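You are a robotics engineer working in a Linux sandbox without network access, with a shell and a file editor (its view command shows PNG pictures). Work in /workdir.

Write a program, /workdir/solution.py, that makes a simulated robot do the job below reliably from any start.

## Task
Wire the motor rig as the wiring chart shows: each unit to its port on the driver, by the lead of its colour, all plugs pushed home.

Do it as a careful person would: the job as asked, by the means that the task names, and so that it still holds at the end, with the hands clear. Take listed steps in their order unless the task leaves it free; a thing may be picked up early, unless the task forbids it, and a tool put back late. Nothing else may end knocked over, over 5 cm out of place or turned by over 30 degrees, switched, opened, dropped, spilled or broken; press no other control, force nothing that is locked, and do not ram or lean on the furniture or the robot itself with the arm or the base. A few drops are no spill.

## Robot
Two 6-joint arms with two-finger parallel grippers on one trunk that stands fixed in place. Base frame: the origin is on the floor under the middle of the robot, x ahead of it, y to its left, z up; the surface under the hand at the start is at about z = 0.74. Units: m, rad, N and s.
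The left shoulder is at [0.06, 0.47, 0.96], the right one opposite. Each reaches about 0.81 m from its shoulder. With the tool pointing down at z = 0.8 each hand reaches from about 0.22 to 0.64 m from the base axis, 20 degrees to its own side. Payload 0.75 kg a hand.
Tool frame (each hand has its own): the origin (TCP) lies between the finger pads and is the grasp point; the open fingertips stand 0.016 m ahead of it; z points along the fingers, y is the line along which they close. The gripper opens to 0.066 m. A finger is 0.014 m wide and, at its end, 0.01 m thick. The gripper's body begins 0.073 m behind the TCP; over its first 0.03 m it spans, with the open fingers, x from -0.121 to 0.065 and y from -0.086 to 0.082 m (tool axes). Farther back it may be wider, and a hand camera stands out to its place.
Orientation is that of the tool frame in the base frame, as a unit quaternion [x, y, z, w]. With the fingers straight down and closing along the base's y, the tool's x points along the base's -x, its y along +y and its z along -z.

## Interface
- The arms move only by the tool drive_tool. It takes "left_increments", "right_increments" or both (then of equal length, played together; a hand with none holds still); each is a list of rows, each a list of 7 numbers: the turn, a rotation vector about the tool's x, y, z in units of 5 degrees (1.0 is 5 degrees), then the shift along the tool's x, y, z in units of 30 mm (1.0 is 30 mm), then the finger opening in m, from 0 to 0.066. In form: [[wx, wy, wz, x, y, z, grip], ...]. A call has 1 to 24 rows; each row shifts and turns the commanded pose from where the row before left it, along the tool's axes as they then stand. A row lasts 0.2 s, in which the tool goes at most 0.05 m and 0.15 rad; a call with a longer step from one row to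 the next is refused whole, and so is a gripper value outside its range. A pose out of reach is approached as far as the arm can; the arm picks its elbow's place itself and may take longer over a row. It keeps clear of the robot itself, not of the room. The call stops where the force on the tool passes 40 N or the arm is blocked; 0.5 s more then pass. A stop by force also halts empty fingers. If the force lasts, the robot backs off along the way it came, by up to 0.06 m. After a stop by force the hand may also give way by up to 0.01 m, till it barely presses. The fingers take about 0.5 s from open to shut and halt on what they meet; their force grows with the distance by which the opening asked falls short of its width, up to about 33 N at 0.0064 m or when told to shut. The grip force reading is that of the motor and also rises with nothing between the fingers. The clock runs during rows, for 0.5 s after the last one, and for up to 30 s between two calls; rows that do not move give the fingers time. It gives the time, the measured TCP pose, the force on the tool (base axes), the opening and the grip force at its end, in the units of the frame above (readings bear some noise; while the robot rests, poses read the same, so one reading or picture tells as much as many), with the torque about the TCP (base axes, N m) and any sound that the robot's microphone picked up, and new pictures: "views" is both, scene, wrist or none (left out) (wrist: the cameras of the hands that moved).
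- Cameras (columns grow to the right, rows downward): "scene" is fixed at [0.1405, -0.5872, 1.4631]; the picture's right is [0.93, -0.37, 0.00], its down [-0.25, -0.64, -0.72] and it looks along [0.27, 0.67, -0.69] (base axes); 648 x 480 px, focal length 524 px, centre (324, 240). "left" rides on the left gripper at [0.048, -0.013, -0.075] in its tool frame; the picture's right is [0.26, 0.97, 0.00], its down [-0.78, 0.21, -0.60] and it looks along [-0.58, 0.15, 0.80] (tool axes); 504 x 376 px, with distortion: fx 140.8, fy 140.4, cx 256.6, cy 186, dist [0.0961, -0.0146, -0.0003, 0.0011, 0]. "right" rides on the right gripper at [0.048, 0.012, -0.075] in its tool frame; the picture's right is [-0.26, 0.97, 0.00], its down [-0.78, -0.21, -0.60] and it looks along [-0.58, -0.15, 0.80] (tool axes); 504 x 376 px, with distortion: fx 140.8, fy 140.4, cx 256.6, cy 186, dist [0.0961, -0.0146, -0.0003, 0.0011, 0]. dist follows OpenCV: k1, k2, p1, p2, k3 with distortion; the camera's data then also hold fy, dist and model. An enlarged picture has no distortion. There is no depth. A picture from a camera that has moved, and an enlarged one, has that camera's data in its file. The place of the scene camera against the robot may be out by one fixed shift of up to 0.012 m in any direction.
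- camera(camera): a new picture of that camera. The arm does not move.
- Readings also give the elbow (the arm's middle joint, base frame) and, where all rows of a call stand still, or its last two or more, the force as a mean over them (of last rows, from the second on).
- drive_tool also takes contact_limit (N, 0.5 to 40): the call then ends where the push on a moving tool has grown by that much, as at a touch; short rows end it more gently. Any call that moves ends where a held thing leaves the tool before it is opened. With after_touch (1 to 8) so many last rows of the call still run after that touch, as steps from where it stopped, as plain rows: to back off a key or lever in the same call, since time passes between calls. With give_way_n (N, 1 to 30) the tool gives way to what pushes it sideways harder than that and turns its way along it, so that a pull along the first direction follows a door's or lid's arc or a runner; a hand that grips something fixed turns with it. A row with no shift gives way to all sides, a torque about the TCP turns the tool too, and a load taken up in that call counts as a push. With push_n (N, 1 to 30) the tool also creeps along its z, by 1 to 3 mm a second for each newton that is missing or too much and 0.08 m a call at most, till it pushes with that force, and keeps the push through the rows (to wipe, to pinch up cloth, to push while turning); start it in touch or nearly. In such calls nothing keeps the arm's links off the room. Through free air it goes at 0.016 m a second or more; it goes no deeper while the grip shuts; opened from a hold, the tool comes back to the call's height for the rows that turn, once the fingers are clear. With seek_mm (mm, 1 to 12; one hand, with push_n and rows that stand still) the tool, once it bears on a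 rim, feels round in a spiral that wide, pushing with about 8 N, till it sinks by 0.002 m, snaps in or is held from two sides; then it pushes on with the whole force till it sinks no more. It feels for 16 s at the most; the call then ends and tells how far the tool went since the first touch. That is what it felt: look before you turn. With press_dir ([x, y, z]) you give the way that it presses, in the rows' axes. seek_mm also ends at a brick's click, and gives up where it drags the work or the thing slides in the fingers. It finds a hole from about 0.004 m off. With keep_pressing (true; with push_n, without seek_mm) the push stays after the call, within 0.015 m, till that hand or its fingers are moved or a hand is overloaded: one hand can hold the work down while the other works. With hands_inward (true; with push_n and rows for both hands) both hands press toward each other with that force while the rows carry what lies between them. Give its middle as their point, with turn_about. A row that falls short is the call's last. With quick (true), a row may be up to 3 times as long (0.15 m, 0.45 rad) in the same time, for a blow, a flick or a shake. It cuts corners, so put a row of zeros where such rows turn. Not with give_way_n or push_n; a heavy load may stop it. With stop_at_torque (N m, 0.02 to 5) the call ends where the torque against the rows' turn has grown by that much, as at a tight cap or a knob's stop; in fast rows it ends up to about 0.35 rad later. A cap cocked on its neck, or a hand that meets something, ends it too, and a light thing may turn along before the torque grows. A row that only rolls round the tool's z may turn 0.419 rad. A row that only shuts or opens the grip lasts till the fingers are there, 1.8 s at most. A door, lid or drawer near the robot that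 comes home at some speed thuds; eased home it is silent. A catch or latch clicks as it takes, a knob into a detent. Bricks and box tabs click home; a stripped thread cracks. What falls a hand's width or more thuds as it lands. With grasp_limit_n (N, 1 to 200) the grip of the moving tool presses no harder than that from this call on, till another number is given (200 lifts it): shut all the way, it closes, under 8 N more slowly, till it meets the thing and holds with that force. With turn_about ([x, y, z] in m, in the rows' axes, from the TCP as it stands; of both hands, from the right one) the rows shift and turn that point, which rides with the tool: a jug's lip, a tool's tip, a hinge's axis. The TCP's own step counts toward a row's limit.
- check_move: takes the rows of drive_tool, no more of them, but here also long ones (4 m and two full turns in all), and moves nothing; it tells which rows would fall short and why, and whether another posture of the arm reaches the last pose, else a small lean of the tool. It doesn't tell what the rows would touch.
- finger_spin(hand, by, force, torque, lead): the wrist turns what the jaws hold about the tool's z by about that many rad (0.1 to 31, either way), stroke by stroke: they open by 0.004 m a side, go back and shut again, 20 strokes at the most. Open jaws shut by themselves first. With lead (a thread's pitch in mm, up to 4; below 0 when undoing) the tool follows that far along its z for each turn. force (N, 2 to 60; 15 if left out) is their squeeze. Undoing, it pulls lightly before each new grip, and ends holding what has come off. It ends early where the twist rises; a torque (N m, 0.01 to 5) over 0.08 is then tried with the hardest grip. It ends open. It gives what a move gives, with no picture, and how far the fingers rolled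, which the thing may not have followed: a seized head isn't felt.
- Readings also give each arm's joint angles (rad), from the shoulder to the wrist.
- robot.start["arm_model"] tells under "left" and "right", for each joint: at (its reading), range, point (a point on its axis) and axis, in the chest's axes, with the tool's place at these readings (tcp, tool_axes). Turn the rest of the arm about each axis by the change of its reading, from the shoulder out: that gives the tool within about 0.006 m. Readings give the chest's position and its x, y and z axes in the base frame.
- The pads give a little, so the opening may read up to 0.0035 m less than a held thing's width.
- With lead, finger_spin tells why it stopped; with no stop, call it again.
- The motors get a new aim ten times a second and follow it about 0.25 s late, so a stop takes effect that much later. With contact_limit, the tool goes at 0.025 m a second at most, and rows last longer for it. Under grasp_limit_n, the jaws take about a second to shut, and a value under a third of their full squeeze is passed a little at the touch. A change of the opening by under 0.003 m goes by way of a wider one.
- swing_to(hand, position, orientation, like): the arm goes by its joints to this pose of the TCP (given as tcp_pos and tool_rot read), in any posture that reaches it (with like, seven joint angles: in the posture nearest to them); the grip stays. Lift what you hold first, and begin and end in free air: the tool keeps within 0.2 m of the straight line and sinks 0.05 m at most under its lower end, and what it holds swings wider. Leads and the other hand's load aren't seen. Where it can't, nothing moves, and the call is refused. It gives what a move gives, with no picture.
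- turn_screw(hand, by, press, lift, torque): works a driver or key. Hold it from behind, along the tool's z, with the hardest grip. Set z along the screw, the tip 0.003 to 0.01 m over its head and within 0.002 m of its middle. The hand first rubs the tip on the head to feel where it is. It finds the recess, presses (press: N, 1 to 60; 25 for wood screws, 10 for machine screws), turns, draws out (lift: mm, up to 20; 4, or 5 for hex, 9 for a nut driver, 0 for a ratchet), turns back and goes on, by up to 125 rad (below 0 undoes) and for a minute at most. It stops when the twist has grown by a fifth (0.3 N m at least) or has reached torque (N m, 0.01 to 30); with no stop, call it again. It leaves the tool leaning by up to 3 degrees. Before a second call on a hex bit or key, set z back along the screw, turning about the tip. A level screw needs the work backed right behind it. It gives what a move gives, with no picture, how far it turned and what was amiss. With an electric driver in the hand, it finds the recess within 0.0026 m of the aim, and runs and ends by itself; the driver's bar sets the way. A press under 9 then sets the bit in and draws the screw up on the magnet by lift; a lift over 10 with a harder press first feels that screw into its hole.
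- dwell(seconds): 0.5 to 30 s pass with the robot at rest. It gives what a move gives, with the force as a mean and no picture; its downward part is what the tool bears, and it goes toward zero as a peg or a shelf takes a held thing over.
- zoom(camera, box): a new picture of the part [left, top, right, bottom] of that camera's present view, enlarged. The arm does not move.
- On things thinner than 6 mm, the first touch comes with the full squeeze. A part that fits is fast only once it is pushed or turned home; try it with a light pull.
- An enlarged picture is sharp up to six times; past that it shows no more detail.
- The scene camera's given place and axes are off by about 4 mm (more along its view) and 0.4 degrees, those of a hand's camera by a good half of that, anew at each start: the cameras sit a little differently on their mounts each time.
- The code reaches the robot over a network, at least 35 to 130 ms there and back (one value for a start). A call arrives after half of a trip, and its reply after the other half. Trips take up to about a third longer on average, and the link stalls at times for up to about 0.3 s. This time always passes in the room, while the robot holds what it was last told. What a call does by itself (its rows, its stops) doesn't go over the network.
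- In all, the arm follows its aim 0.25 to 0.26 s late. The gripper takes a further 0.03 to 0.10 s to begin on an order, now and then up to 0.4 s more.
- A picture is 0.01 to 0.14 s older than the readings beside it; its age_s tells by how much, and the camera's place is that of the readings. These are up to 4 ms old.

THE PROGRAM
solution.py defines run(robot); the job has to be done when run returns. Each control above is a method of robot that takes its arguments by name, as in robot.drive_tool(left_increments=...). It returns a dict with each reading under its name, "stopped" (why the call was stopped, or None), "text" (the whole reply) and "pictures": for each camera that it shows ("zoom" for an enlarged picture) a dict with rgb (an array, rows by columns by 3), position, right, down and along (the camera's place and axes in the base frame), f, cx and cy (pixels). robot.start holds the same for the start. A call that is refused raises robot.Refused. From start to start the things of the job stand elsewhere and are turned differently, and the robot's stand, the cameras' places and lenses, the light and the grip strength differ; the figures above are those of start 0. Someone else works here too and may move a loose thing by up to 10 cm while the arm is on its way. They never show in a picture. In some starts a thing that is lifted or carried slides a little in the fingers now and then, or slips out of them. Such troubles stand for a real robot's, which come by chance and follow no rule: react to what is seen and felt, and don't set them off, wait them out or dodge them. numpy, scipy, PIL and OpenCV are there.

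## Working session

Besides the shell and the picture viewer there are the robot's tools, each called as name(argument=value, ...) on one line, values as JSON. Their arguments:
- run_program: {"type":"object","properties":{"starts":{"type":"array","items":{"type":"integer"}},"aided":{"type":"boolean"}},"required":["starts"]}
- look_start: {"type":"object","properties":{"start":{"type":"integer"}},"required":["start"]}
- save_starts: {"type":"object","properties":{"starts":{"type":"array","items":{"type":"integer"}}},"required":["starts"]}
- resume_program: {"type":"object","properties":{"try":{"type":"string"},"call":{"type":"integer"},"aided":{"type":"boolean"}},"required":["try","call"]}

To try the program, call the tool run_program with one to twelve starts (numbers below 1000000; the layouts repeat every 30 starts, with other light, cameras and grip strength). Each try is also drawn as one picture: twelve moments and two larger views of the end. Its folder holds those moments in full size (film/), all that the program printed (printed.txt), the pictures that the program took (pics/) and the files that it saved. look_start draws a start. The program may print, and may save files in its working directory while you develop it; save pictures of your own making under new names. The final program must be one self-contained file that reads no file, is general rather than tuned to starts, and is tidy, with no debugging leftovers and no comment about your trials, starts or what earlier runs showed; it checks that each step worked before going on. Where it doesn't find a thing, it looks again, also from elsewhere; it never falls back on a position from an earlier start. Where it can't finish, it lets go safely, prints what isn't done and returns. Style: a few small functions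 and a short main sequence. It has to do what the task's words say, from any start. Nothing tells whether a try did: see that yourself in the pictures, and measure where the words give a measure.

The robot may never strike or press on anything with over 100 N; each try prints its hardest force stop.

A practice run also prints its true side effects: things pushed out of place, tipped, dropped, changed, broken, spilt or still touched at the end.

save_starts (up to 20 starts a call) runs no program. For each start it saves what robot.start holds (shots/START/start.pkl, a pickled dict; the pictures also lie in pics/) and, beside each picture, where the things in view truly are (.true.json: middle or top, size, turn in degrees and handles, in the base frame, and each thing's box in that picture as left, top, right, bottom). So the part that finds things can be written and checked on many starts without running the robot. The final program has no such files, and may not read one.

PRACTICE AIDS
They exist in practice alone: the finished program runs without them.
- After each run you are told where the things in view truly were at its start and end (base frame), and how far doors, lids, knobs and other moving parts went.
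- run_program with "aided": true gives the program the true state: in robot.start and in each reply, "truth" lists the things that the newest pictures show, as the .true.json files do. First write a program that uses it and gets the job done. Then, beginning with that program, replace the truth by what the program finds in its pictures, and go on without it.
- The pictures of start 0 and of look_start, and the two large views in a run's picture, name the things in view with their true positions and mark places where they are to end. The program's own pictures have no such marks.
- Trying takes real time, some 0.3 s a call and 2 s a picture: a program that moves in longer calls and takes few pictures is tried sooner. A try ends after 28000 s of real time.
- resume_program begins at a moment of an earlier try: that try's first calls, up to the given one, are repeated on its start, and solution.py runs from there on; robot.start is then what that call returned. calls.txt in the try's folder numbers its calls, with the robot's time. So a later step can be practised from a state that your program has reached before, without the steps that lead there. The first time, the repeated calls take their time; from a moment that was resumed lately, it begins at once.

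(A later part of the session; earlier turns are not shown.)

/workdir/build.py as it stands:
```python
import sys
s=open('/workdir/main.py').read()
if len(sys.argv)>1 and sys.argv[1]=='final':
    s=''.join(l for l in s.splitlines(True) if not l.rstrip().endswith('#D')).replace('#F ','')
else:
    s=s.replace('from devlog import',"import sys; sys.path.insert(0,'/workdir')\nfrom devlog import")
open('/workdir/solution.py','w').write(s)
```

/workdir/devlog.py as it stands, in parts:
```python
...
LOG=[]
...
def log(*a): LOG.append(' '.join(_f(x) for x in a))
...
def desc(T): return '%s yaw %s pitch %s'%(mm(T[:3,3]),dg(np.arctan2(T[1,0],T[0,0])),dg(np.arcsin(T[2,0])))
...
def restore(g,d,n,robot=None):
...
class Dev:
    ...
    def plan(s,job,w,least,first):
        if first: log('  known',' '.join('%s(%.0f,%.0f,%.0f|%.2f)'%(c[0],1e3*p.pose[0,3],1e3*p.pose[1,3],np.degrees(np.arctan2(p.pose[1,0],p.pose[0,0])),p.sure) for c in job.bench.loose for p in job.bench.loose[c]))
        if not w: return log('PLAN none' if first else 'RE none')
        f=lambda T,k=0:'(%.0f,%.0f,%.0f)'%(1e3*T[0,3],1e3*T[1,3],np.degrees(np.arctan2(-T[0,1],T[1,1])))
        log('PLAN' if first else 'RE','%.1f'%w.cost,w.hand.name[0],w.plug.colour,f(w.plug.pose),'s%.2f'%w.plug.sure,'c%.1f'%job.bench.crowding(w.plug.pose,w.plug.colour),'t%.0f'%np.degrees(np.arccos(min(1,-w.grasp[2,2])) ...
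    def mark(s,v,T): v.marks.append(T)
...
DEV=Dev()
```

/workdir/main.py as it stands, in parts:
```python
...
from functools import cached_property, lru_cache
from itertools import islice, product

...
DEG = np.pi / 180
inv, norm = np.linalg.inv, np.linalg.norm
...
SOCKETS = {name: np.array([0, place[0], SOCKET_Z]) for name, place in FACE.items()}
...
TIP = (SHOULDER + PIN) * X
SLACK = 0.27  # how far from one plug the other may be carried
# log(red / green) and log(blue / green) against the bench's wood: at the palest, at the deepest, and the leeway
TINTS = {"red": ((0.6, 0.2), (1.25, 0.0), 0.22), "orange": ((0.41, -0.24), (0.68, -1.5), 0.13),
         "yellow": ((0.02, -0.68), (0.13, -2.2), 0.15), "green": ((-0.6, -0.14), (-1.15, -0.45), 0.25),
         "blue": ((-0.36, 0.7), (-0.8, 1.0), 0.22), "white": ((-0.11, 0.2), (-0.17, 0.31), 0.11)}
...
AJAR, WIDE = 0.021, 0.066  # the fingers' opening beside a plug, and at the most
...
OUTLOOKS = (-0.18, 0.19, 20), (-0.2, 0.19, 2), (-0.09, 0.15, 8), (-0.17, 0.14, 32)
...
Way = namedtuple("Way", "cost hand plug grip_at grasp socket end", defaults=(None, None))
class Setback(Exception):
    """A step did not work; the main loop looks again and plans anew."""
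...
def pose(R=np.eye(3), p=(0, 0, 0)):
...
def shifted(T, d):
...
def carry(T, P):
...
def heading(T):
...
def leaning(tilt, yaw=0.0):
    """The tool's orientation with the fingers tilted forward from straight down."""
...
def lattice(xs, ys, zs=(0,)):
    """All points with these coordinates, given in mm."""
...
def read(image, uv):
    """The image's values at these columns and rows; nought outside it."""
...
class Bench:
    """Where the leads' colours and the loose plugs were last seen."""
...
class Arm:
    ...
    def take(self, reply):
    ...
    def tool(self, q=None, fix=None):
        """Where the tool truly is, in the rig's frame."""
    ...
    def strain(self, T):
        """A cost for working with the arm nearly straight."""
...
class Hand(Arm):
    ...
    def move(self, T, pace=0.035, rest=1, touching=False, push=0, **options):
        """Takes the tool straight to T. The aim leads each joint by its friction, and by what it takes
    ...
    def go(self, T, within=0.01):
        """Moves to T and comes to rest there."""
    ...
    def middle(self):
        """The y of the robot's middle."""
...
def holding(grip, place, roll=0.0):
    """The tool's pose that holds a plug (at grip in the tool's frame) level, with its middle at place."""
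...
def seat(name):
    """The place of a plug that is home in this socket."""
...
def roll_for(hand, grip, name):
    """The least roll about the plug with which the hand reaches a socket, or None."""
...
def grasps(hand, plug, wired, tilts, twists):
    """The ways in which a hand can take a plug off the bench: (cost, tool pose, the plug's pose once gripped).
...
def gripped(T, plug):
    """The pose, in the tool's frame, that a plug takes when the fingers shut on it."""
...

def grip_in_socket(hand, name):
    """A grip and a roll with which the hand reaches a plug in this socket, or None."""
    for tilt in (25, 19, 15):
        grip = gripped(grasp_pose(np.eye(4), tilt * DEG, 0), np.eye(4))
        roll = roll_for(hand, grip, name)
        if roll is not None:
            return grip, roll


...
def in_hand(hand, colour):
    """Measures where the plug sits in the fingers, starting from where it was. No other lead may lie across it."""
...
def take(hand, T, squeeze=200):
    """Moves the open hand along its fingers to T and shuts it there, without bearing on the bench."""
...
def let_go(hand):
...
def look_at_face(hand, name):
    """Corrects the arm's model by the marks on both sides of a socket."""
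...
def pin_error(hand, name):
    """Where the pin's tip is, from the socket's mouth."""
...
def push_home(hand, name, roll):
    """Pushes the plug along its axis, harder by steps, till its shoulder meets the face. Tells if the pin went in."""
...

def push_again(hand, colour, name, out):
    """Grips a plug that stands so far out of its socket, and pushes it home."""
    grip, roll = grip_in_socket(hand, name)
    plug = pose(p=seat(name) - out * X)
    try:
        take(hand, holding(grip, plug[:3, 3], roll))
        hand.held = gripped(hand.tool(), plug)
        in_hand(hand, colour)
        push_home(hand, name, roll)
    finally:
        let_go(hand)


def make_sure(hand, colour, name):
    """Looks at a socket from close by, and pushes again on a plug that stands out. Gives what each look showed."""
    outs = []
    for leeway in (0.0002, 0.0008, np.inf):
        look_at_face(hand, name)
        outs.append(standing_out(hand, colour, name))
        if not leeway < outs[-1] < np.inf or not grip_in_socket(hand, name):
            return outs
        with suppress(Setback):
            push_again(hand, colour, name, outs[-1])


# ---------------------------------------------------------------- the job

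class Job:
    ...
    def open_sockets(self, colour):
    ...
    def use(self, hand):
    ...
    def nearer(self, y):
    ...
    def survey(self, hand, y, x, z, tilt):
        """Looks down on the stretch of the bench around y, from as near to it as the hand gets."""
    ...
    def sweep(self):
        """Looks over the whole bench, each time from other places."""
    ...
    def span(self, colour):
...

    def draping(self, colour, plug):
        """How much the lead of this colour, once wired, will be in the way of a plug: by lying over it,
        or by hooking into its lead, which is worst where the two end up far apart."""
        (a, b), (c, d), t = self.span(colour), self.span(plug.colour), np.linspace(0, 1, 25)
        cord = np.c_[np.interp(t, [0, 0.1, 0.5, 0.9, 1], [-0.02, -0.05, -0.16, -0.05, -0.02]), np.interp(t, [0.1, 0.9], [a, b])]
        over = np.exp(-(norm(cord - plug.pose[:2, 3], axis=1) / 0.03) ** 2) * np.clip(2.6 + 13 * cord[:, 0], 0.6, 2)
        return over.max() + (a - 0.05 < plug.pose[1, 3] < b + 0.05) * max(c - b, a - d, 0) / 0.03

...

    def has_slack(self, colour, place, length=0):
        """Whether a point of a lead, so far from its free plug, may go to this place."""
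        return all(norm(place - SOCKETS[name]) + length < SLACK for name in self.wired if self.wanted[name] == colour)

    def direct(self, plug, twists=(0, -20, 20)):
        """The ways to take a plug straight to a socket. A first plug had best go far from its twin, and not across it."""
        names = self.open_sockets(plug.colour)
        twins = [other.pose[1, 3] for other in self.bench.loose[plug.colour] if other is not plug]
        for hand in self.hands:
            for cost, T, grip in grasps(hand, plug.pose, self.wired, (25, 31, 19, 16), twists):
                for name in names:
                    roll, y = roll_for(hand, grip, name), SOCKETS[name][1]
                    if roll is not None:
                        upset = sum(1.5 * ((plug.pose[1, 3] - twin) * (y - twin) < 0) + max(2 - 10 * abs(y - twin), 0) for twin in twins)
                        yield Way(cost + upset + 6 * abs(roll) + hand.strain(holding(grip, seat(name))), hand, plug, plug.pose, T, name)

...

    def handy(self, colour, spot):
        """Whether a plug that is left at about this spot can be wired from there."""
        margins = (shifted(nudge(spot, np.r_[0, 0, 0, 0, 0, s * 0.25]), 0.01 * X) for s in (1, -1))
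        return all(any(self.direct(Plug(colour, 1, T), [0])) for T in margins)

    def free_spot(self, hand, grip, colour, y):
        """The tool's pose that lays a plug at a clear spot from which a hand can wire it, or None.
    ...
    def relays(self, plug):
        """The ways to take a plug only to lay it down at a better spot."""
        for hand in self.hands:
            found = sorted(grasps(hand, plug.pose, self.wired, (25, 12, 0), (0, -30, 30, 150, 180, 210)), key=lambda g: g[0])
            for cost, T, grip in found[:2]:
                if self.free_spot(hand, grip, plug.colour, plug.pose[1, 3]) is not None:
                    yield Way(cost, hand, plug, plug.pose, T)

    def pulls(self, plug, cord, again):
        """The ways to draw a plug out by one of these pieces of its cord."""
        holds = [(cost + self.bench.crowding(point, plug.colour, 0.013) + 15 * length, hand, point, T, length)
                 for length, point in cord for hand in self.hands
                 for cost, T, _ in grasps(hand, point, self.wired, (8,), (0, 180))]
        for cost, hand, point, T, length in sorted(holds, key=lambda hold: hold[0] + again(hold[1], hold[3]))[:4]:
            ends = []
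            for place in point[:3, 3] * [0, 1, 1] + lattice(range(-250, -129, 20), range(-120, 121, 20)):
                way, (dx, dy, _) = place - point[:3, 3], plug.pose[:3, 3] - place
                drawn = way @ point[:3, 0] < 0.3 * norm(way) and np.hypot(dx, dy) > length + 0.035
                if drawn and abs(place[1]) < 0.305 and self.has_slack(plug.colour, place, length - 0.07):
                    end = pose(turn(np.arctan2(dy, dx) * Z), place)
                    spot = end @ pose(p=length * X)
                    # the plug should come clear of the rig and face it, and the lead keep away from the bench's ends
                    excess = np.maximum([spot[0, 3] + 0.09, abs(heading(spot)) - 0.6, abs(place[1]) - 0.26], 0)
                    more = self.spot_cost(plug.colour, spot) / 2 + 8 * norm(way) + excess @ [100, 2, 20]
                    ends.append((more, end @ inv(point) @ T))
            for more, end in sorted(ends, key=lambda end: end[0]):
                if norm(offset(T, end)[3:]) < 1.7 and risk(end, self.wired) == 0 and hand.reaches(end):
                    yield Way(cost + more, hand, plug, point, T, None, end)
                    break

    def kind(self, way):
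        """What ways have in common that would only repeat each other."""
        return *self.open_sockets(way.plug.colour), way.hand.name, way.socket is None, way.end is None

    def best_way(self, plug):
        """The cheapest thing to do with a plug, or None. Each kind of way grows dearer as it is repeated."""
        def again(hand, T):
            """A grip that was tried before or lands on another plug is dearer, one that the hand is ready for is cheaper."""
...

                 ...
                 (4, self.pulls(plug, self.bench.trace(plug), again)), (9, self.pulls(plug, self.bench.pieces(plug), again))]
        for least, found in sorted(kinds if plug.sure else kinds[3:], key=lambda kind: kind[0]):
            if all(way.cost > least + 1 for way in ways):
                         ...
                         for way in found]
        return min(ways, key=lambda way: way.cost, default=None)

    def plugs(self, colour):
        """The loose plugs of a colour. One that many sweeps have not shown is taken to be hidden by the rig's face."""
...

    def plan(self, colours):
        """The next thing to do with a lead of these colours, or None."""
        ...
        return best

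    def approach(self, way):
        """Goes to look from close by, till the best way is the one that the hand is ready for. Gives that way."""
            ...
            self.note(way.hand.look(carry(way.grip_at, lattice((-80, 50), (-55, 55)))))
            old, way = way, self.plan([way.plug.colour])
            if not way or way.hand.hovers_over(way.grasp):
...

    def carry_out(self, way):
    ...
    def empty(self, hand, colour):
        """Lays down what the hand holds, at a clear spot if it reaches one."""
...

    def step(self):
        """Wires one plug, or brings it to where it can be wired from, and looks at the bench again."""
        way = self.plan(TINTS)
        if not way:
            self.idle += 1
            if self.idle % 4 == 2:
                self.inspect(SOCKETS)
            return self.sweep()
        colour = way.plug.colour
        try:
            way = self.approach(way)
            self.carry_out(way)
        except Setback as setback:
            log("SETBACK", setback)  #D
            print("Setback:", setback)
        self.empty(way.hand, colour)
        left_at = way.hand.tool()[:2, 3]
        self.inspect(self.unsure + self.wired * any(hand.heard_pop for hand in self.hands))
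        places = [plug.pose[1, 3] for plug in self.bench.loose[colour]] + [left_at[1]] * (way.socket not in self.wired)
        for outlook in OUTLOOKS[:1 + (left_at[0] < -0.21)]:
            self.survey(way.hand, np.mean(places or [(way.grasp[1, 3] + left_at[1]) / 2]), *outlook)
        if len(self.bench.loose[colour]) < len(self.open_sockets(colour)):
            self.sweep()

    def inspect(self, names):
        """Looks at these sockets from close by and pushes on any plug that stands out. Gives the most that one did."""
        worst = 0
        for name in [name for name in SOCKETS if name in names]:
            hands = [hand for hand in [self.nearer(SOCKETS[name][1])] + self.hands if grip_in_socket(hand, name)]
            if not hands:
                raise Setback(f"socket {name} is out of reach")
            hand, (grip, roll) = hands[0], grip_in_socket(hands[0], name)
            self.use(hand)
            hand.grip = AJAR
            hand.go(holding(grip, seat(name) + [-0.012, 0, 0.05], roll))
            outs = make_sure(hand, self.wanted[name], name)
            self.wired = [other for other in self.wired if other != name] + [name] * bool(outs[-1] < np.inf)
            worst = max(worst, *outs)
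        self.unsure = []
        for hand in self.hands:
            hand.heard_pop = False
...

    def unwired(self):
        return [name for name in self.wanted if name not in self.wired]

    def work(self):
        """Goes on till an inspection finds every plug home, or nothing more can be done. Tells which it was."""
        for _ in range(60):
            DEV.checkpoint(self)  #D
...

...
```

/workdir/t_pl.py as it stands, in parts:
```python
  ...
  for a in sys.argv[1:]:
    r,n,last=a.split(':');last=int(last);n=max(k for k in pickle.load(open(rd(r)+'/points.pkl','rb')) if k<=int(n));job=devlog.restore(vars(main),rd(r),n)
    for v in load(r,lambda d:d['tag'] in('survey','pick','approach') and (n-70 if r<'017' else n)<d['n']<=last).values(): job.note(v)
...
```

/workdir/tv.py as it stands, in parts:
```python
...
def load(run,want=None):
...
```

View /workdir/v/a.png

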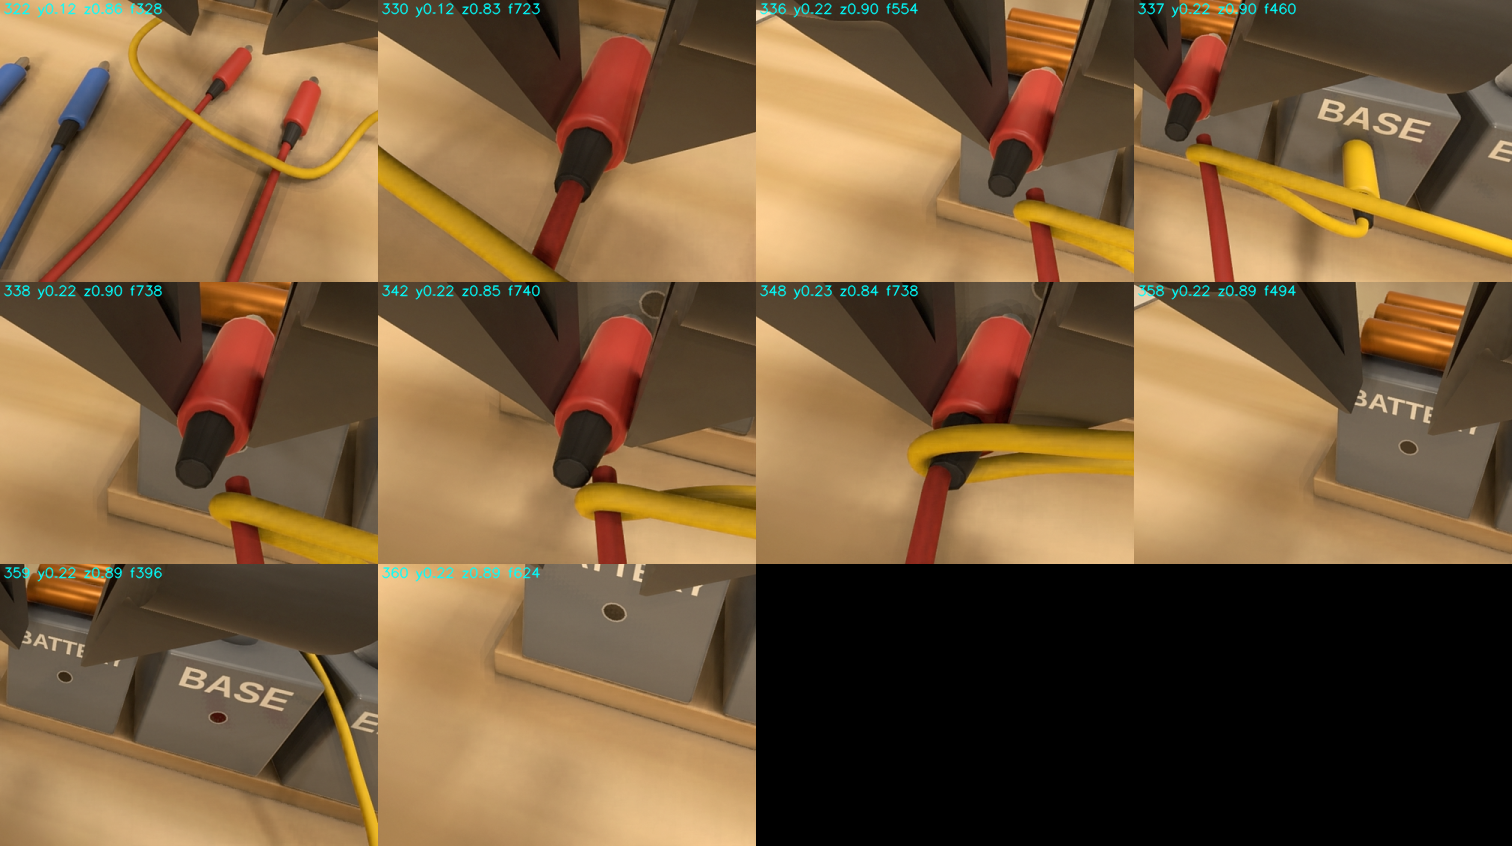

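```bash
cd /workdir && python3 tp.py 022_start141 30 900 "z>0.96 and -0.2<y<0.3" 6 0.52
```

```text
27
```

View /workdir/v/a.png

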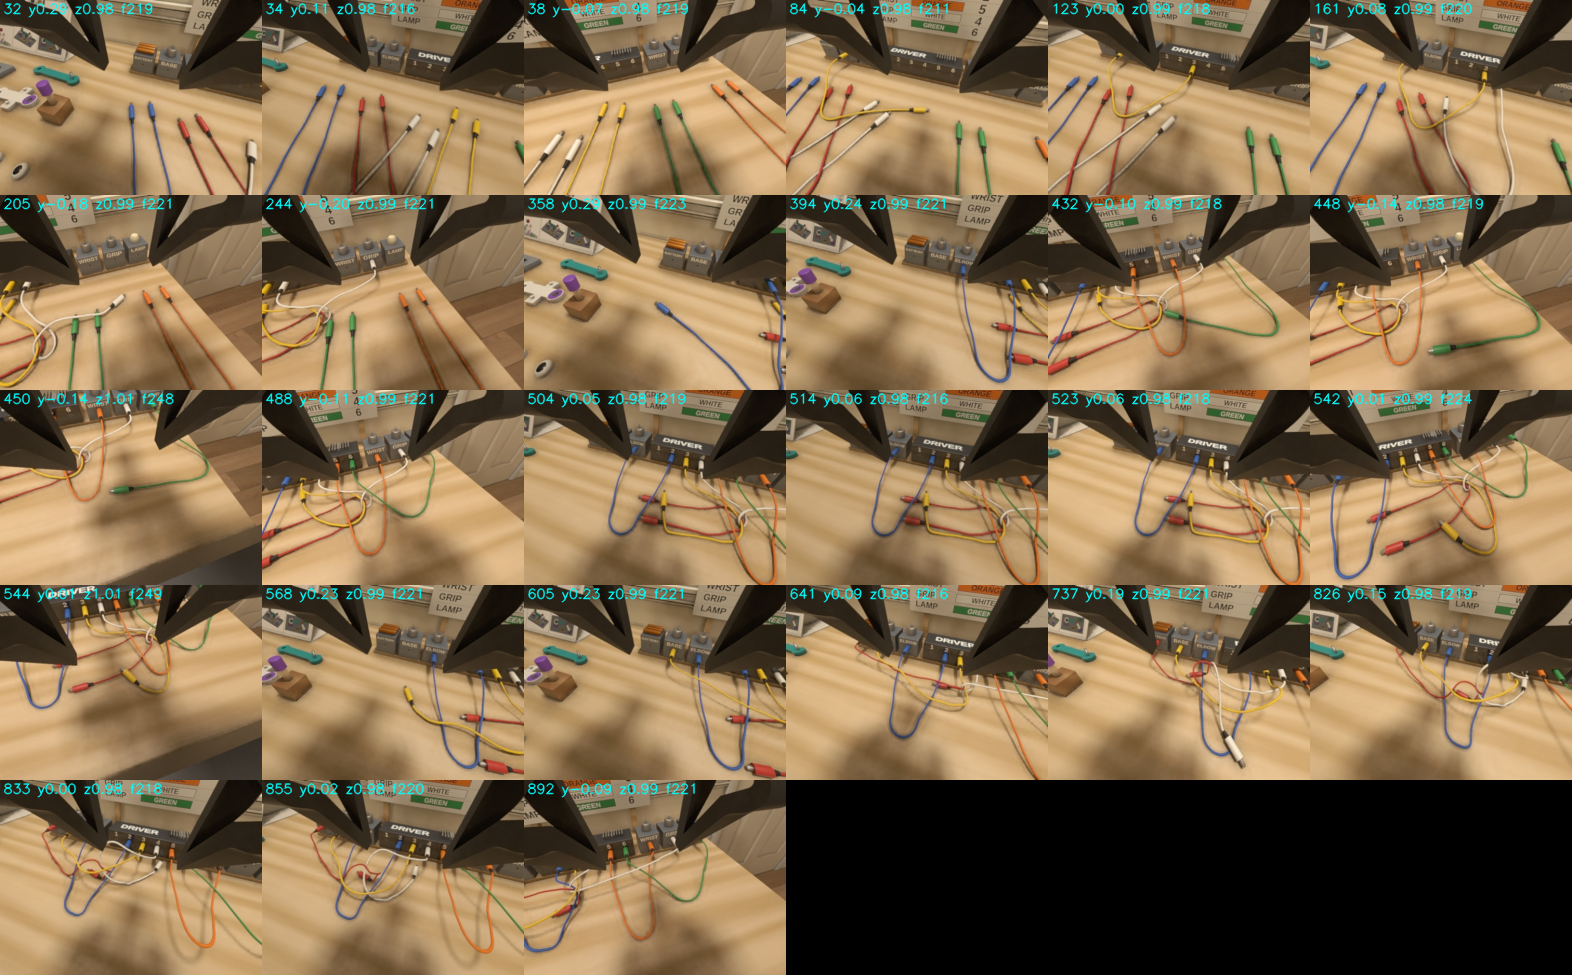

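```bash
cd /workdir
cat > t_loop.py <<'E'
from t_pl import *
acc={c:[] for c in TINTS}
for d in sorted(glob.glob('runs/02[01]_start*')):
    P=pickle.load(open(d+'/points.pkl','rb'));done=set()
    for n in sorted(P):
        job=devlog.restore(vars(main),d,n)
        for c in TINTS:
            if c not in done and not job.open_sockets(c): done.add(c);acc[c].append(job.bench.own[c])
ims=[]
for c in TINTS:
    im=np.uint8(np.clip(np.mean(acc[c],0)*700,0,255))[::-1,::-1];im=cv2.cvtColor(cv2.resize(im,None,fx=2,fy=2),cv2.COLOR_GRAY2BGR)
    o=Bench.places[-1,-1]
    for x in(0,-0.05,-0.1,-0.15,-0.2): r=int((o[0]-x)*1000+1);cv2.line(im,(0,r),(900,r),(0,90,0),1);cv2.putText(im,str(x),(0,r),0,0.4,(0,255,255))
    for y in job.span(c): k=int((o[1]-y)*1000+1);cv2.line(im,(k,0),(k,300),(0,0,160),1)
    m=int((o[1]-np.mean(job.span(c)))*1000);im=np.pad(im,((0,0),(250,250),(0,0)))[:290,m:m+500].copy();cv2.putText(im,c,(5,280),0,0.6,(0,255,255));ims.append(im)
cv2.imwrite('v/a.png',np.vstack([np.hstack(ims[:3]),np.hstack(ims[3:])]))
E
python3 t_loop.py
```

```text
(no output)
```

View /workdir/v/a.png

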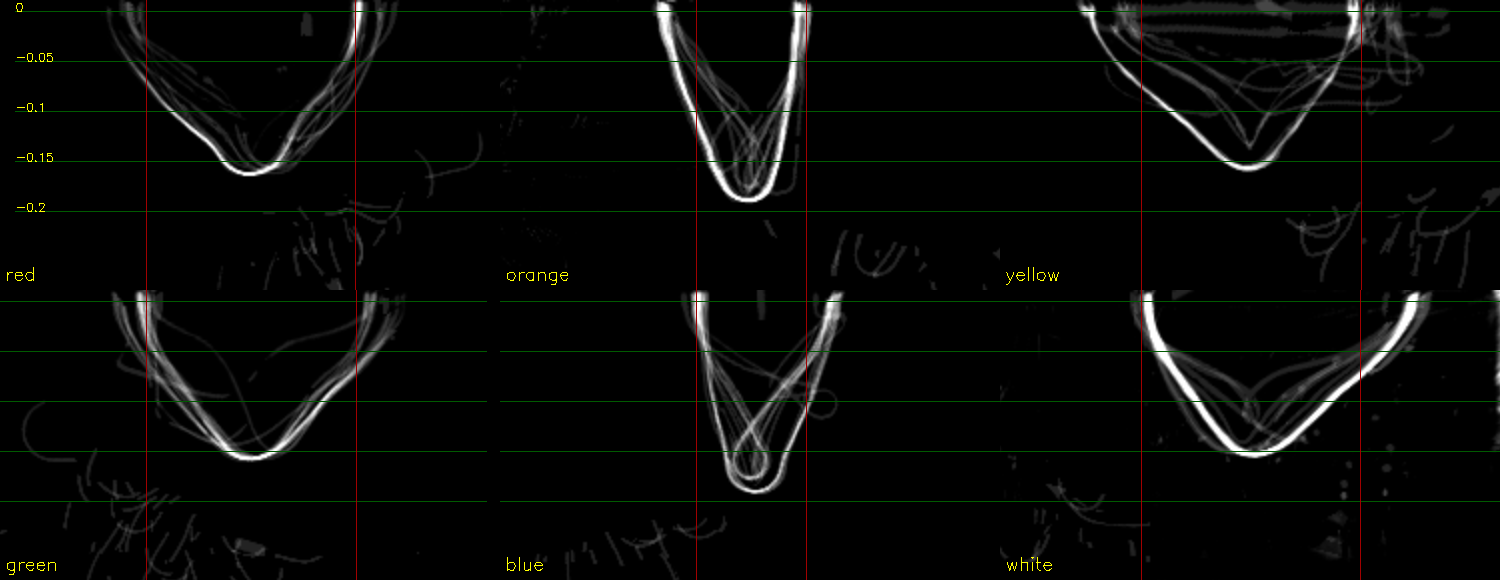

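```bash
cd /workdir && cat > p4.py <<'E'
s=open('main.py').read()
def rep(a,b):
    global s
    assert s.count(a)==1,(s.count(a),a)
    s=s.replace(a,b)
def between(a,b,new):
    global s
    i=s.index(a);j=s.index(b,i)
    s=s[:i]+new+s[j:]
rep("from itertools import islice, product","from itertools import combinations, islice, permutations, product")
rep('''SLACK = 0.27  # how far from one plug the other may be carried
''','''SLACK = 0.27  # how far from one plug the other may be carried
LEG = 0.145  # a wired lead hangs in a V with legs of this length
''')
rep('''def grip_in_socket(hand, name):''','''def inside_loop(span, P):
    """How deep any of these points lies in the loop of a lead that is wired across this span of y."""
    half, across = (span[1] - span[0]) / 2, np.abs(P[..., 1] - sum(span) / 2)
    sag = np.sqrt(max(LEG ** 2 - half ** 2, 0))
    ahead = P[..., 0] + 0.06 + sag
    return np.min([ahead, half + 0.005 - across, ((ahead + 0.015) * half - across * sag) / LEG], axis=0).max()


def hooking(spans, plug, name, margin=0.015):
    """A cost for lifting a plug out of loops to take it to a socket. Its cord, coming up from under a loop,
    hooks that lead, and pulls it the tauter the farther beside the loop the socket is."""
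    cost, y, P = 0, SOCKETS[name][1], carry(plug, lattice((0, -25, -50), [0]))
    for a, b in spans:
        depth = inside_loop((a, b), P)
        cost += np.interp(depth, [-margin, 0.02 - margin, 0.1], [0, 1, 2]) * np.clip(100 * max(a - y, y - b), 0.4, 10)
    return cost


def grip_in_socket(hand, name):''')
between('def push_again(','def make_sure(','''def take_from_socket(hand, colour, name, out):
    """Grips a plug that stands so far out of its socket. Gives the hand's roll about it."""
    grip, roll = grip_in_socket(hand, name)
    plug = pose(p=seat(name) - out * X)
    try:
        take(hand, holding(grip, plug[:3, 3], roll))
        hand.held = gripped(hand.tool(), plug)
        in_hand(hand, colour)
    except Setback:
        let_go(hand)
        raise
    return roll


''')
rep('''        with suppress(Setback):
            push_again(hand, colour, name, outs[-1])
''','''        with suppress(Setback):
            push_home(hand, name, take_from_socket(hand, colour, name, outs[-1]))
        if hand.grip == 0:
            let_go(hand)
''')
rep('''    try:
        take(hand, holding(grip, plug[:3, 3], roll))
        hand.held = gripped(hand.tool(), plug)
        in_hand(hand, colour)
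    except Setback:
        let_go(hand)
        raise
    return roll
''','''    take(hand, holding(grip, plug[:3, 3], roll))
    hand.held = gripped(hand.tool(), plug)
    in_hand(hand, colour)
    return roll
''')
rep('''            push_home(hand, name, take_from_socket(hand, colour, name, outs[-1]))
        if hand.grip == 0:
            let_go(hand)
''','''            push_home(hand, name, take_from_socket(hand, colour, name, outs[-1]))
        let_go(hand)


def draw_out(hand, colour, name):
    """Unplugs a lead, lifts all of it off the bench and brings it down again stretched out."""
    try:
        take_from_socket(hand, colour, name, 0)
        hand.move(shifted(hand.tool(), -0.03 * X), 0.002, touching=True, push=-10)
        if pin_error(hand, name)[0] > -0.005:
            raise Setback(f"the {colour} plug does not come out of socket {name}")
    except Setback:
        let_go(hand)
        raise
    hand.move(shifted(hand.tool(), 0.15 * Z), 0.012, rest=0)
    for y, z in ((0.24, 0.4), (0.04, 0.12)):
        hand.move(pose(leaning(25 * DEG), [-0.15, hand.middle() + y * hand.side, z]), 0.012, rest=2)
''')
between('    def draping(self','    def has_slack(','''    def loops(self):
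        """The spans of the leads that are wired at both ends."""
        return [self.span(colour) for colour in TINTS if not self.open_sockets(colour)]

    def traps(self, colour, other):
        """What the loop of one lead will cost each loose plug of another, if these take the sockets that suit them."""
        return min(([hooking([self.span(colour)], plug.pose, name, 0.035) for plug, name in zip(self.bench.loose[other], names)]
                    for names in permutations(self.open_sockets(other))), key=sum)

    def turn_costs(self):
        """For each lead, what trapped plugs will cost if it is wired next and the rest in their best order."""
        colours = [colour for colour in TINTS if self.open_sockets(colour)]
        harm = {pair: sum(min(cost, 3 + cost / 6) for cost in self.traps(*pair)) for pair in permutations(colours, 2)}
        totals = [(sum(map(harm.get, combinations(order, 2))), order[0]) for order in permutations(colours)]
        return [(min(total for total, first in totals if first == colour) if len(self.open_sockets(colour)) == 2 else -10, colour)
                for colour in colours]

''')
between('    def direct(self','    def handy(','''    def upset(self, plug, name):
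        """What speaks against taking a plug to this socket: the loops that it or its twin will hook.
        Besides, a first plug had best go far from its twin, and not across it."""
        cost, y = hooking(self.loops(), plug.pose, name), SOCKETS[name][1]
        twins = [other.pose for other in self.bench.loose[plug.colour] if other is not plug]
        for twin, last in zip(twins, set(self.open_sockets(plug.colour)) - {name}):
            cost += 1.5 * ((plug.pose[1, 3] - twin[1, 3]) * (y - twin[1, 3]) < 0) + max(2 - 10 * abs(y - twin[1, 3]), 0)
            cost += hooking(self.loops(), twin, last) / 2
        return cost

    def direct(self, plug, twists=(0, -20, 20)):
        """The ways to take a plug straight to a socket."""
        for hand in self.hands:
            for cost, T, grip in grasps(hand, plug.pose, self.wired, (25, 31, 19, 16), twists):
                for name in self.open_sockets(plug.colour):
                    roll = roll_for(hand, grip, name)
                    if roll is not None:
                        more = self.upset(plug, name) + 6 * abs(roll) + hand.strain(holding(grip, seat(name)))
                        yield Way(cost + more, hand, plug, plug.pose, T, name)

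    def spot_cost(self, colour, spot):
        """What speaks against leaving a plug at this spot. One that may have to wait keeps clear of loops to come."""
        names = self.open_sockets(colour)
        spans = [self.span(other) for other in TINTS if other != colour] if len(names) == 2 else self.loops()
        crowding = np.mean([self.bench.crowding(shifted(spot, d * Y), colour, own=False) for d in (-0.007, 0.007)])
        beside = any(0.005 < norm(plug.pose[:3, 3] - spot[:3, 3]) < 0.03 for plug in self.bench.loose[colour])
        return crowding + 3 * beside + abs(heading(spot)) + max(hooking(spans, spot, name, 0.035) for name in names)

''')
rep('''        """The ways to take a plug only to lay it down at a better spot."""
''','''        """The ways to take a plug only to lay it down at a better spot."""
        hook = max(hooking(self.loops(), plug.pose, name) for name in self.open_sockets(plug.colour))
''')
rep("yield Way(cost, hand, plug, plug.pose, T)","yield Way(cost + hook, hand, plug, plug.pose, T)")
rep('''        holds = [(cost + self.bench.crowding(point, plug.colour, 0.013) + 15 * length, hand, point, T, length)
                 for length, point in cord for hand in self.hands
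''','''        def fenced(P):
            return 6 * any(inside_loop(span, P) > -0.01 for span in self.loops())

        holds = [(cost + self.bench.crowding(point, plug.colour, 0.013) + 15 * length + fenced(point[:3, 3]), hand, point, T, length)
                 for length, point in cord for hand in self.hands
''')
rep('''                    ends.append((more, end @ inv(point) @ T))
''','''                    ends.append((more + fenced(place - np.outer([0, 0.3, 0.6], way)), end @ inv(point) @ T))
''')
rep('''    def best_way(self, plug):
        """The cheapest thing to do with a plug, or None. Each kind of way grows dearer as it is repeated."""
''','''    def ways(self, plug, wiring=True):
        """What can be done to wire a plug, or else just to move it. Each kind of way grows dearer as it is repeated."""
''')
rep("for least, found in sorted(kinds if plug.sure else kinds[3:], key","for least, found in sorted(kinds[not wiring:] if plug.sure else kinds[3:], key")
rep("        return min(ways, key=lambda way: way.cost, default=None)\n","        return ways\n")
between('    def plan(self','    def approach(','''    def choose(self):
        """The colour of the lead to work on next, or None."""
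        least, best = np.inf, None
        for base, colour in sorted(self.turn_costs()):
            cost = base + min((way.cost for plug in self.plugs(colour) if base < least for way in self.ways(plug)), default=np.inf)
            if cost < least:
                least, best = cost, colour
        DEV.choose(self, best)  #D
        return best

    def clearings(self, colour):
        """The ways worth taking to move other plugs from where the loop of this lead would trap them."""
        for other in TINTS:
            if other != colour and len(self.open_sockets(colour)) == 2:
                for plug, harm in zip(self.bench.loose[other], self.traps(colour, other)):
                    if harm > 2.5 and plug.sure > 0.5:
                        yield from (way for way in self.ways(plug, False) if way.cost < harm + 4)

    def plan(self, colour):
        """The next thing to do towards wiring this lead, or None."""
        ways = list(self.clearings(colour)) or [way for plug in self.plugs(colour) for way in self.ways(plug)]
        DEV.plan(self, min(ways, key=lambda way: way.cost, default=None), colour)  #D
        return min(ways, key=lambda way: way.cost, default=None)

''')
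rep("    def approach(self, way):","    def approach(self, way, colour):")
rep("old, way = way, self.plan([way.plug.colour])","old, way = way, self.plan(colour)")
between('    def step(self','    def unwired(','''    def step(self):
        """Wires one plug, or brings it to where it can be wired from. Searches if there is none to be had."""
        colour = self.choose()
        stuck = [name for name in self.wired if self.open_sockets(self.wanted[name]) and self.stuck(self.wanted[name])]
        if stuck:
            self.start_over(stuck[0])
        elif colour:
            self.handle(self.plan(colour), colour)
        else:
            self.idle += 1
            if self.idle % 4 == 2:
                self.inspect(SOCKETS)
            self.sweep()

    def handle(self, way, colour):
        """Tries a way towards wiring this lead, and looks at what has come of it."""
        try:
            way = self.approach(way, colour)
            self.carry_out(way)
        except Setback as setback:
            log("SETBACK", setback)  #D
            print("Setback:", setback)
        colour = way.plug.colour
        self.empty(way.hand, colour)
        left_at = way.hand.tool()[:2, 3]
        self.inspect(self.unsure + self.wired * any(hand.heard_pop for hand in self.hands))
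        places = [plug.pose[1, 3] for plug in self.bench.loose[colour]] + [left_at[1]] * (way.socket not in self.wired)
        for outlook in OUTLOOKS[:1 + (left_at[0] < -0.21)]:
            self.survey(way.hand, np.mean(places or [(way.grasp[1, 3] + left_at[1]) / 2]), *outlook)
        if len(self.bench.loose[colour]) < len(self.open_sockets(colour)):
            self.sweep()

    def stuck(self, colour):
        """Whether the second plug of a lead has long been searched for, or worked on, in vain."""
        return self.idle > 4 or sum(n for kind, n in self.efforts.items() if kind[0] == self.kind(colour)) > 8

    def start_over(self, name):
        """Draws a lead's other plug from where it is caught or hidden, by the plug in this socket."""
        log("START OVER", name)  #D
        self.idle, self.efforts, self.unsure = 0, Counter(), [name]
        hand = self.visit(name)
        look_at_face(hand, name)
        self.wired.remove(name)
        with suppress(Setback):
            draw_out(hand, self.wanted[name], name)
        self.empty(hand, self.wanted[name])
        self.inspect(self.wired + [name])
        self.sweep()

    def visit(self, name):
        """Brings a hand before a socket, ready to grip the plug in it. Gives that hand."""
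        for hand in [self.nearer(SOCKETS[name][1])] + self.hands:
            if grip_in_socket(hand, name):
                grip, roll = grip_in_socket(hand, name)
                self.use(hand)
                hand.grip = AJAR
                hand.go(holding(grip, seat(name) + [-0.012, 0, 0.05], roll))
                return hand
        raise Setback(f"socket {name} is out of reach")

    def inspect(self, names):
        """Looks at these sockets from close by and pushes on any plug that stands out. Gives the most that one did."""
        worst = 0
        for name in [name for name in SOCKETS if name in names]:
            outs = make_sure(self.visit(name), self.wanted[name], name)
            self.wired = [other for other in self.wired if other != name] + [name] * bool(outs[-1] < np.inf)
            worst = max(worst, *outs)
        self.unsure = []
        for hand in self.hands:
            hand.heard_pop = False
        return worst

''')
rep("kind[0] == self.kind(colour)","kind[0] == tuple(self.open_sockets(colour))")
rep("return *self.open_sockets(way.plug.colour), way.hand.name","return tuple(self.open_sockets(way.plug.colour)), way.hand.name")
rep("for _ in range(60):","for _ in range(90):")
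open('main.py','w').write(s)
d=open('devlog.py').read()
i=d.index("    def plan(s");j=d.index("        f=lambda T")
d=d[:i]+'''    def choose(s,job,c):
        log('  known',' '.join('%s(%.0f,%.0f,%.0f|%.2f)'%(c[0],1e3*p.pose[0,3],1e3*p.pose[1,3],np.degrees(np.arctan2(p.pose[1,0],p.pose[0,0])),p.sure) for c in job.bench.loose for p in job.bench.loose[c]))
        log('  turns',' '.join('%s%.1f'%(k[0],v) for v,k in sorted(job.turn_costs())));s.first=True
        if not c: log('PLAN none')
    def plan(s,job,w,target):
        first,s.first=s.first,False
        if not w: return log('PLAN none' if first else 'RE none')
        hk=max(s.globals['hooking'](job.loops(),w.plug.pose,n) for n in ([w.socket] if w.socket else job.open_sockets(w.plug.colour)))
'''+d[j:]
d=d.replace("w.hand.name[0],w.plug.colour,f(","w.hand.name[0],w.plug.colour+('' if target==w.plug.colour else '<'+target[0]),f(").replace("'c%.1f'%job.bench.crowding(w.plug.pose,w.plug.colour),","'c%.1f'%job.bench.crowding(w.plug.pose,w.plug.colour)+(' H%.0f'%hk if hk>1.5 else ''),")
open('devlog.py','w').write(d)
E
python3 p4.py && python3 build.py final && python3 lint.py && python3 build.py && cat > t_ord.py <<'E'
from t_pl import *
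DEV.globals=vars(main)
for d in sorted(glob.glob('runs/02[01]_start*')):
    n=min(pickle.load(open(d+'/points.pkl','rb')));job=devlog.restore(vars(main),d,n);job.efforts=Counter()
    devlog.LOG.clear();t=time.time();c=job.choose();w=job.plan(c)
    lay=''
    if not w.socket and w.end is None:
        g=gripped(w.grasp,w.plug.pose);lay=desc(job.free_spot(w.hand,g,w.plug.colour,w.plug.pose[1,3])@g).split(' pitch')[0]
    print(d[5:],round(time.time()-t,1),devlog.LOG[1][7:],devlog.LOG[2][4:],lay)
E
python3 t_ord.py
```

```text
unused top ['run']
unused attr set()
1480 lines; longest [128, 129, 130, 131, 133] over 120: 22
020_start11 7.9  r14.8 y15.1 w15.5 g20.9 b24.6 o24.8  5.0 l white<r (-85,106,-33) s0.83 c1.5 t25 -> relay(-89,108,-33) [-190.0, 60.0, 7.0] yaw 0.0
020_start13 1.8  r4.8 b5.8 g9.5 y10.4 o19.3 w19.5  6.8 l blue<r (-63,311,13) s0.61 c2.4 t8 -> pull(-107,302,13)(-211,242,25) 
020_start14 4.0  g17.8 w17.8 r18.2 y19.6 o22.7 b26.2  6.0 r green<w (-157,-183,8) s0.64 c3.0 t8 -> pull(-201,-191,12)(-251,-191,5) 
020_start15 3.8  g6.1 r6.1 w11.3 y13.0 b14.4 o16.0  0.6 l red (-94,193,19) s0.63 c0.2 t25 -> BATTERY 
020_start16 4.3  o7.6 r7.6 g8.5 w10.2 y15.4 b19.7  3.6 r orange<g (-60,-297,26) s0.88 c0.1 t25 -> relay(-63,-299,26) [-190.0, -220.0, 7.0] yaw -25.0
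020_start17 1.5  g10.9 o11.1 w13.9 y16.4 b21.3 r21.3  0.6 r orange (-105,-280,11) s0.89 c0.0 t16 -> 5 
020_start18 1.1  g10.4 r14.5 w14.7 y14.7 b19.1 o19.9  0.7 r green (-114,-168,25) s0.72 c0.2 t19 -> LAMP 
020_start19 7.0  g18.9 r19.7 y20.6 w20.9 o25.9 b28.5  3.8 l white<r (-79,77,-17) s0.91 c0.3 t25 -> relay(-83,78,-17) [-160.0, 40.0, 7.0] yaw 0.0
020_start20 4.7  r4.5 g6.4 y9.9 w11.8 o12.1 b14.4  4.4 l red (-77,166,-38) s0.79 c4.2 t25 -> BATTERY 
020_start21 4.0  g6.0 r6.0 b9.1 y9.5 w14.3 o14.6  1.2 l red (-126,192,23) s0.88 c0.8 t25 -> BATTERY 
021_start22 3.1  g11.1 r11.4 b15.3 o15.7 w16.7 y21.4  6.9 l blue<r (-84,284,-39) s0.59 c2.8 t12 -> relay(-86,285,-39) [-190.0, 280.0, 7.0] yaw 0.0
021_start23 4.7  r8.4 b8.6 y10.9 g13.1 w17.8 o25.8  5.8 l red<b (-172,153,-16) s0.90 c2.3 t25 -> relay(-177,155,-16) [-190.0, 200.0, 7.0] yaw 0.0
021_start24 3.5  b5.7 g6.8 r8.6 y10.1 w14.7 o14.8  2.0 l blue (-75,229,9) s0.62 c1.2 t31 -> 2 
021_start25 2.2  g8.6 o11.1 r12.8 w13.4 b16.3 y19.2  2.7 r green (-99,-168,-33) s0.70 c1.7 t25 -> 6 
021_start27 1.9  r2.7 b5.7 y6.9 g9.9 o12.3 w14.1  1.3 l red (-152,156,-16) s0.85 c0.3 t25 -> 1 
021_start28 3.4  r7.6 g9.4 b12.0 y12.4 w15.6 o17.4  0.2 l red (-141,177,8) s0.85 c0.0 t25 -> BATTERY 
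021_start29 1.9  g13.2 w17.9 y20.4 r21.9 o22.6 b23.3  4.1 r green (-159,-160,-29) s0.62 c4.0 t25 -> LAMP 
021_start44 6.3  w17.7 g17.8 r18.2 y19.6 o22.6 b27.0  3.9 l white<r (-80,76,-20) s0.87 c0.4 t25 -> relay(-84,77,-20) [-190.0, 60.0, 7.0] yaw 0.0
021_start45 3.9  g5.9 r5.9 w11.2 y13.0 b14.4 o15.8  0.6 l red (-94,192,19) s0.78 c0.2 t25 -> BATTERY 
021_start56 2.1  g14.2 w18.7 y18.7 r22.4 o23.7 b24.5  3.6 r orange<g (-112,-282,-28) s0.93 c0.1 t25 -> relay(-116,-280,-28) [-160.0, -280.0, 7.0] yaw 0.0
```

```bash
cd /workdir && ls && wc -l main.py
```

```text
__pycache__
an1.py
ba.py
build.py
core.py
dev.py
devlog.py
devrun.py
final_022.py
geo.py
kin.py
lint.py
main.py
main_013.py
main_016.py
main_017.py
main_018.py
main_020.py
main_021.py
main_022.py
mont.py
obs0.pkl
obs1.pkl
obs_plug.pkl
p.out
p1.py
p2.py
p3.py
p4.py
pics
plugs.py
probe.py
runs
shots
sm.py
solution.py
st.py
start0
sv.py
t1.py
t_bundle.py
t_ch0.py
t_ch1.py
t_ch2.py
t_col.py
t_col2.py
t_driver.py
t_err.py
t_font.py
t_fr.py
t_fr2.py
t_fr3.py
t_fz.py
t_ih.py
t_j.py
t_k.py
t_lay.py
t_loc.py
t_loop.py
t_ord.py
t_peg.py
t_pl.py
t_plug.py
t_re.py
t_reach.py
t_reg.py
t_seat.py
t_shape.py
t_snap.py
t_sp.py
t_sp2.py
t_top.py
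t_tw.py
t_white.py
tp.py
tv.py
v
vis.py
1517 main.py
```

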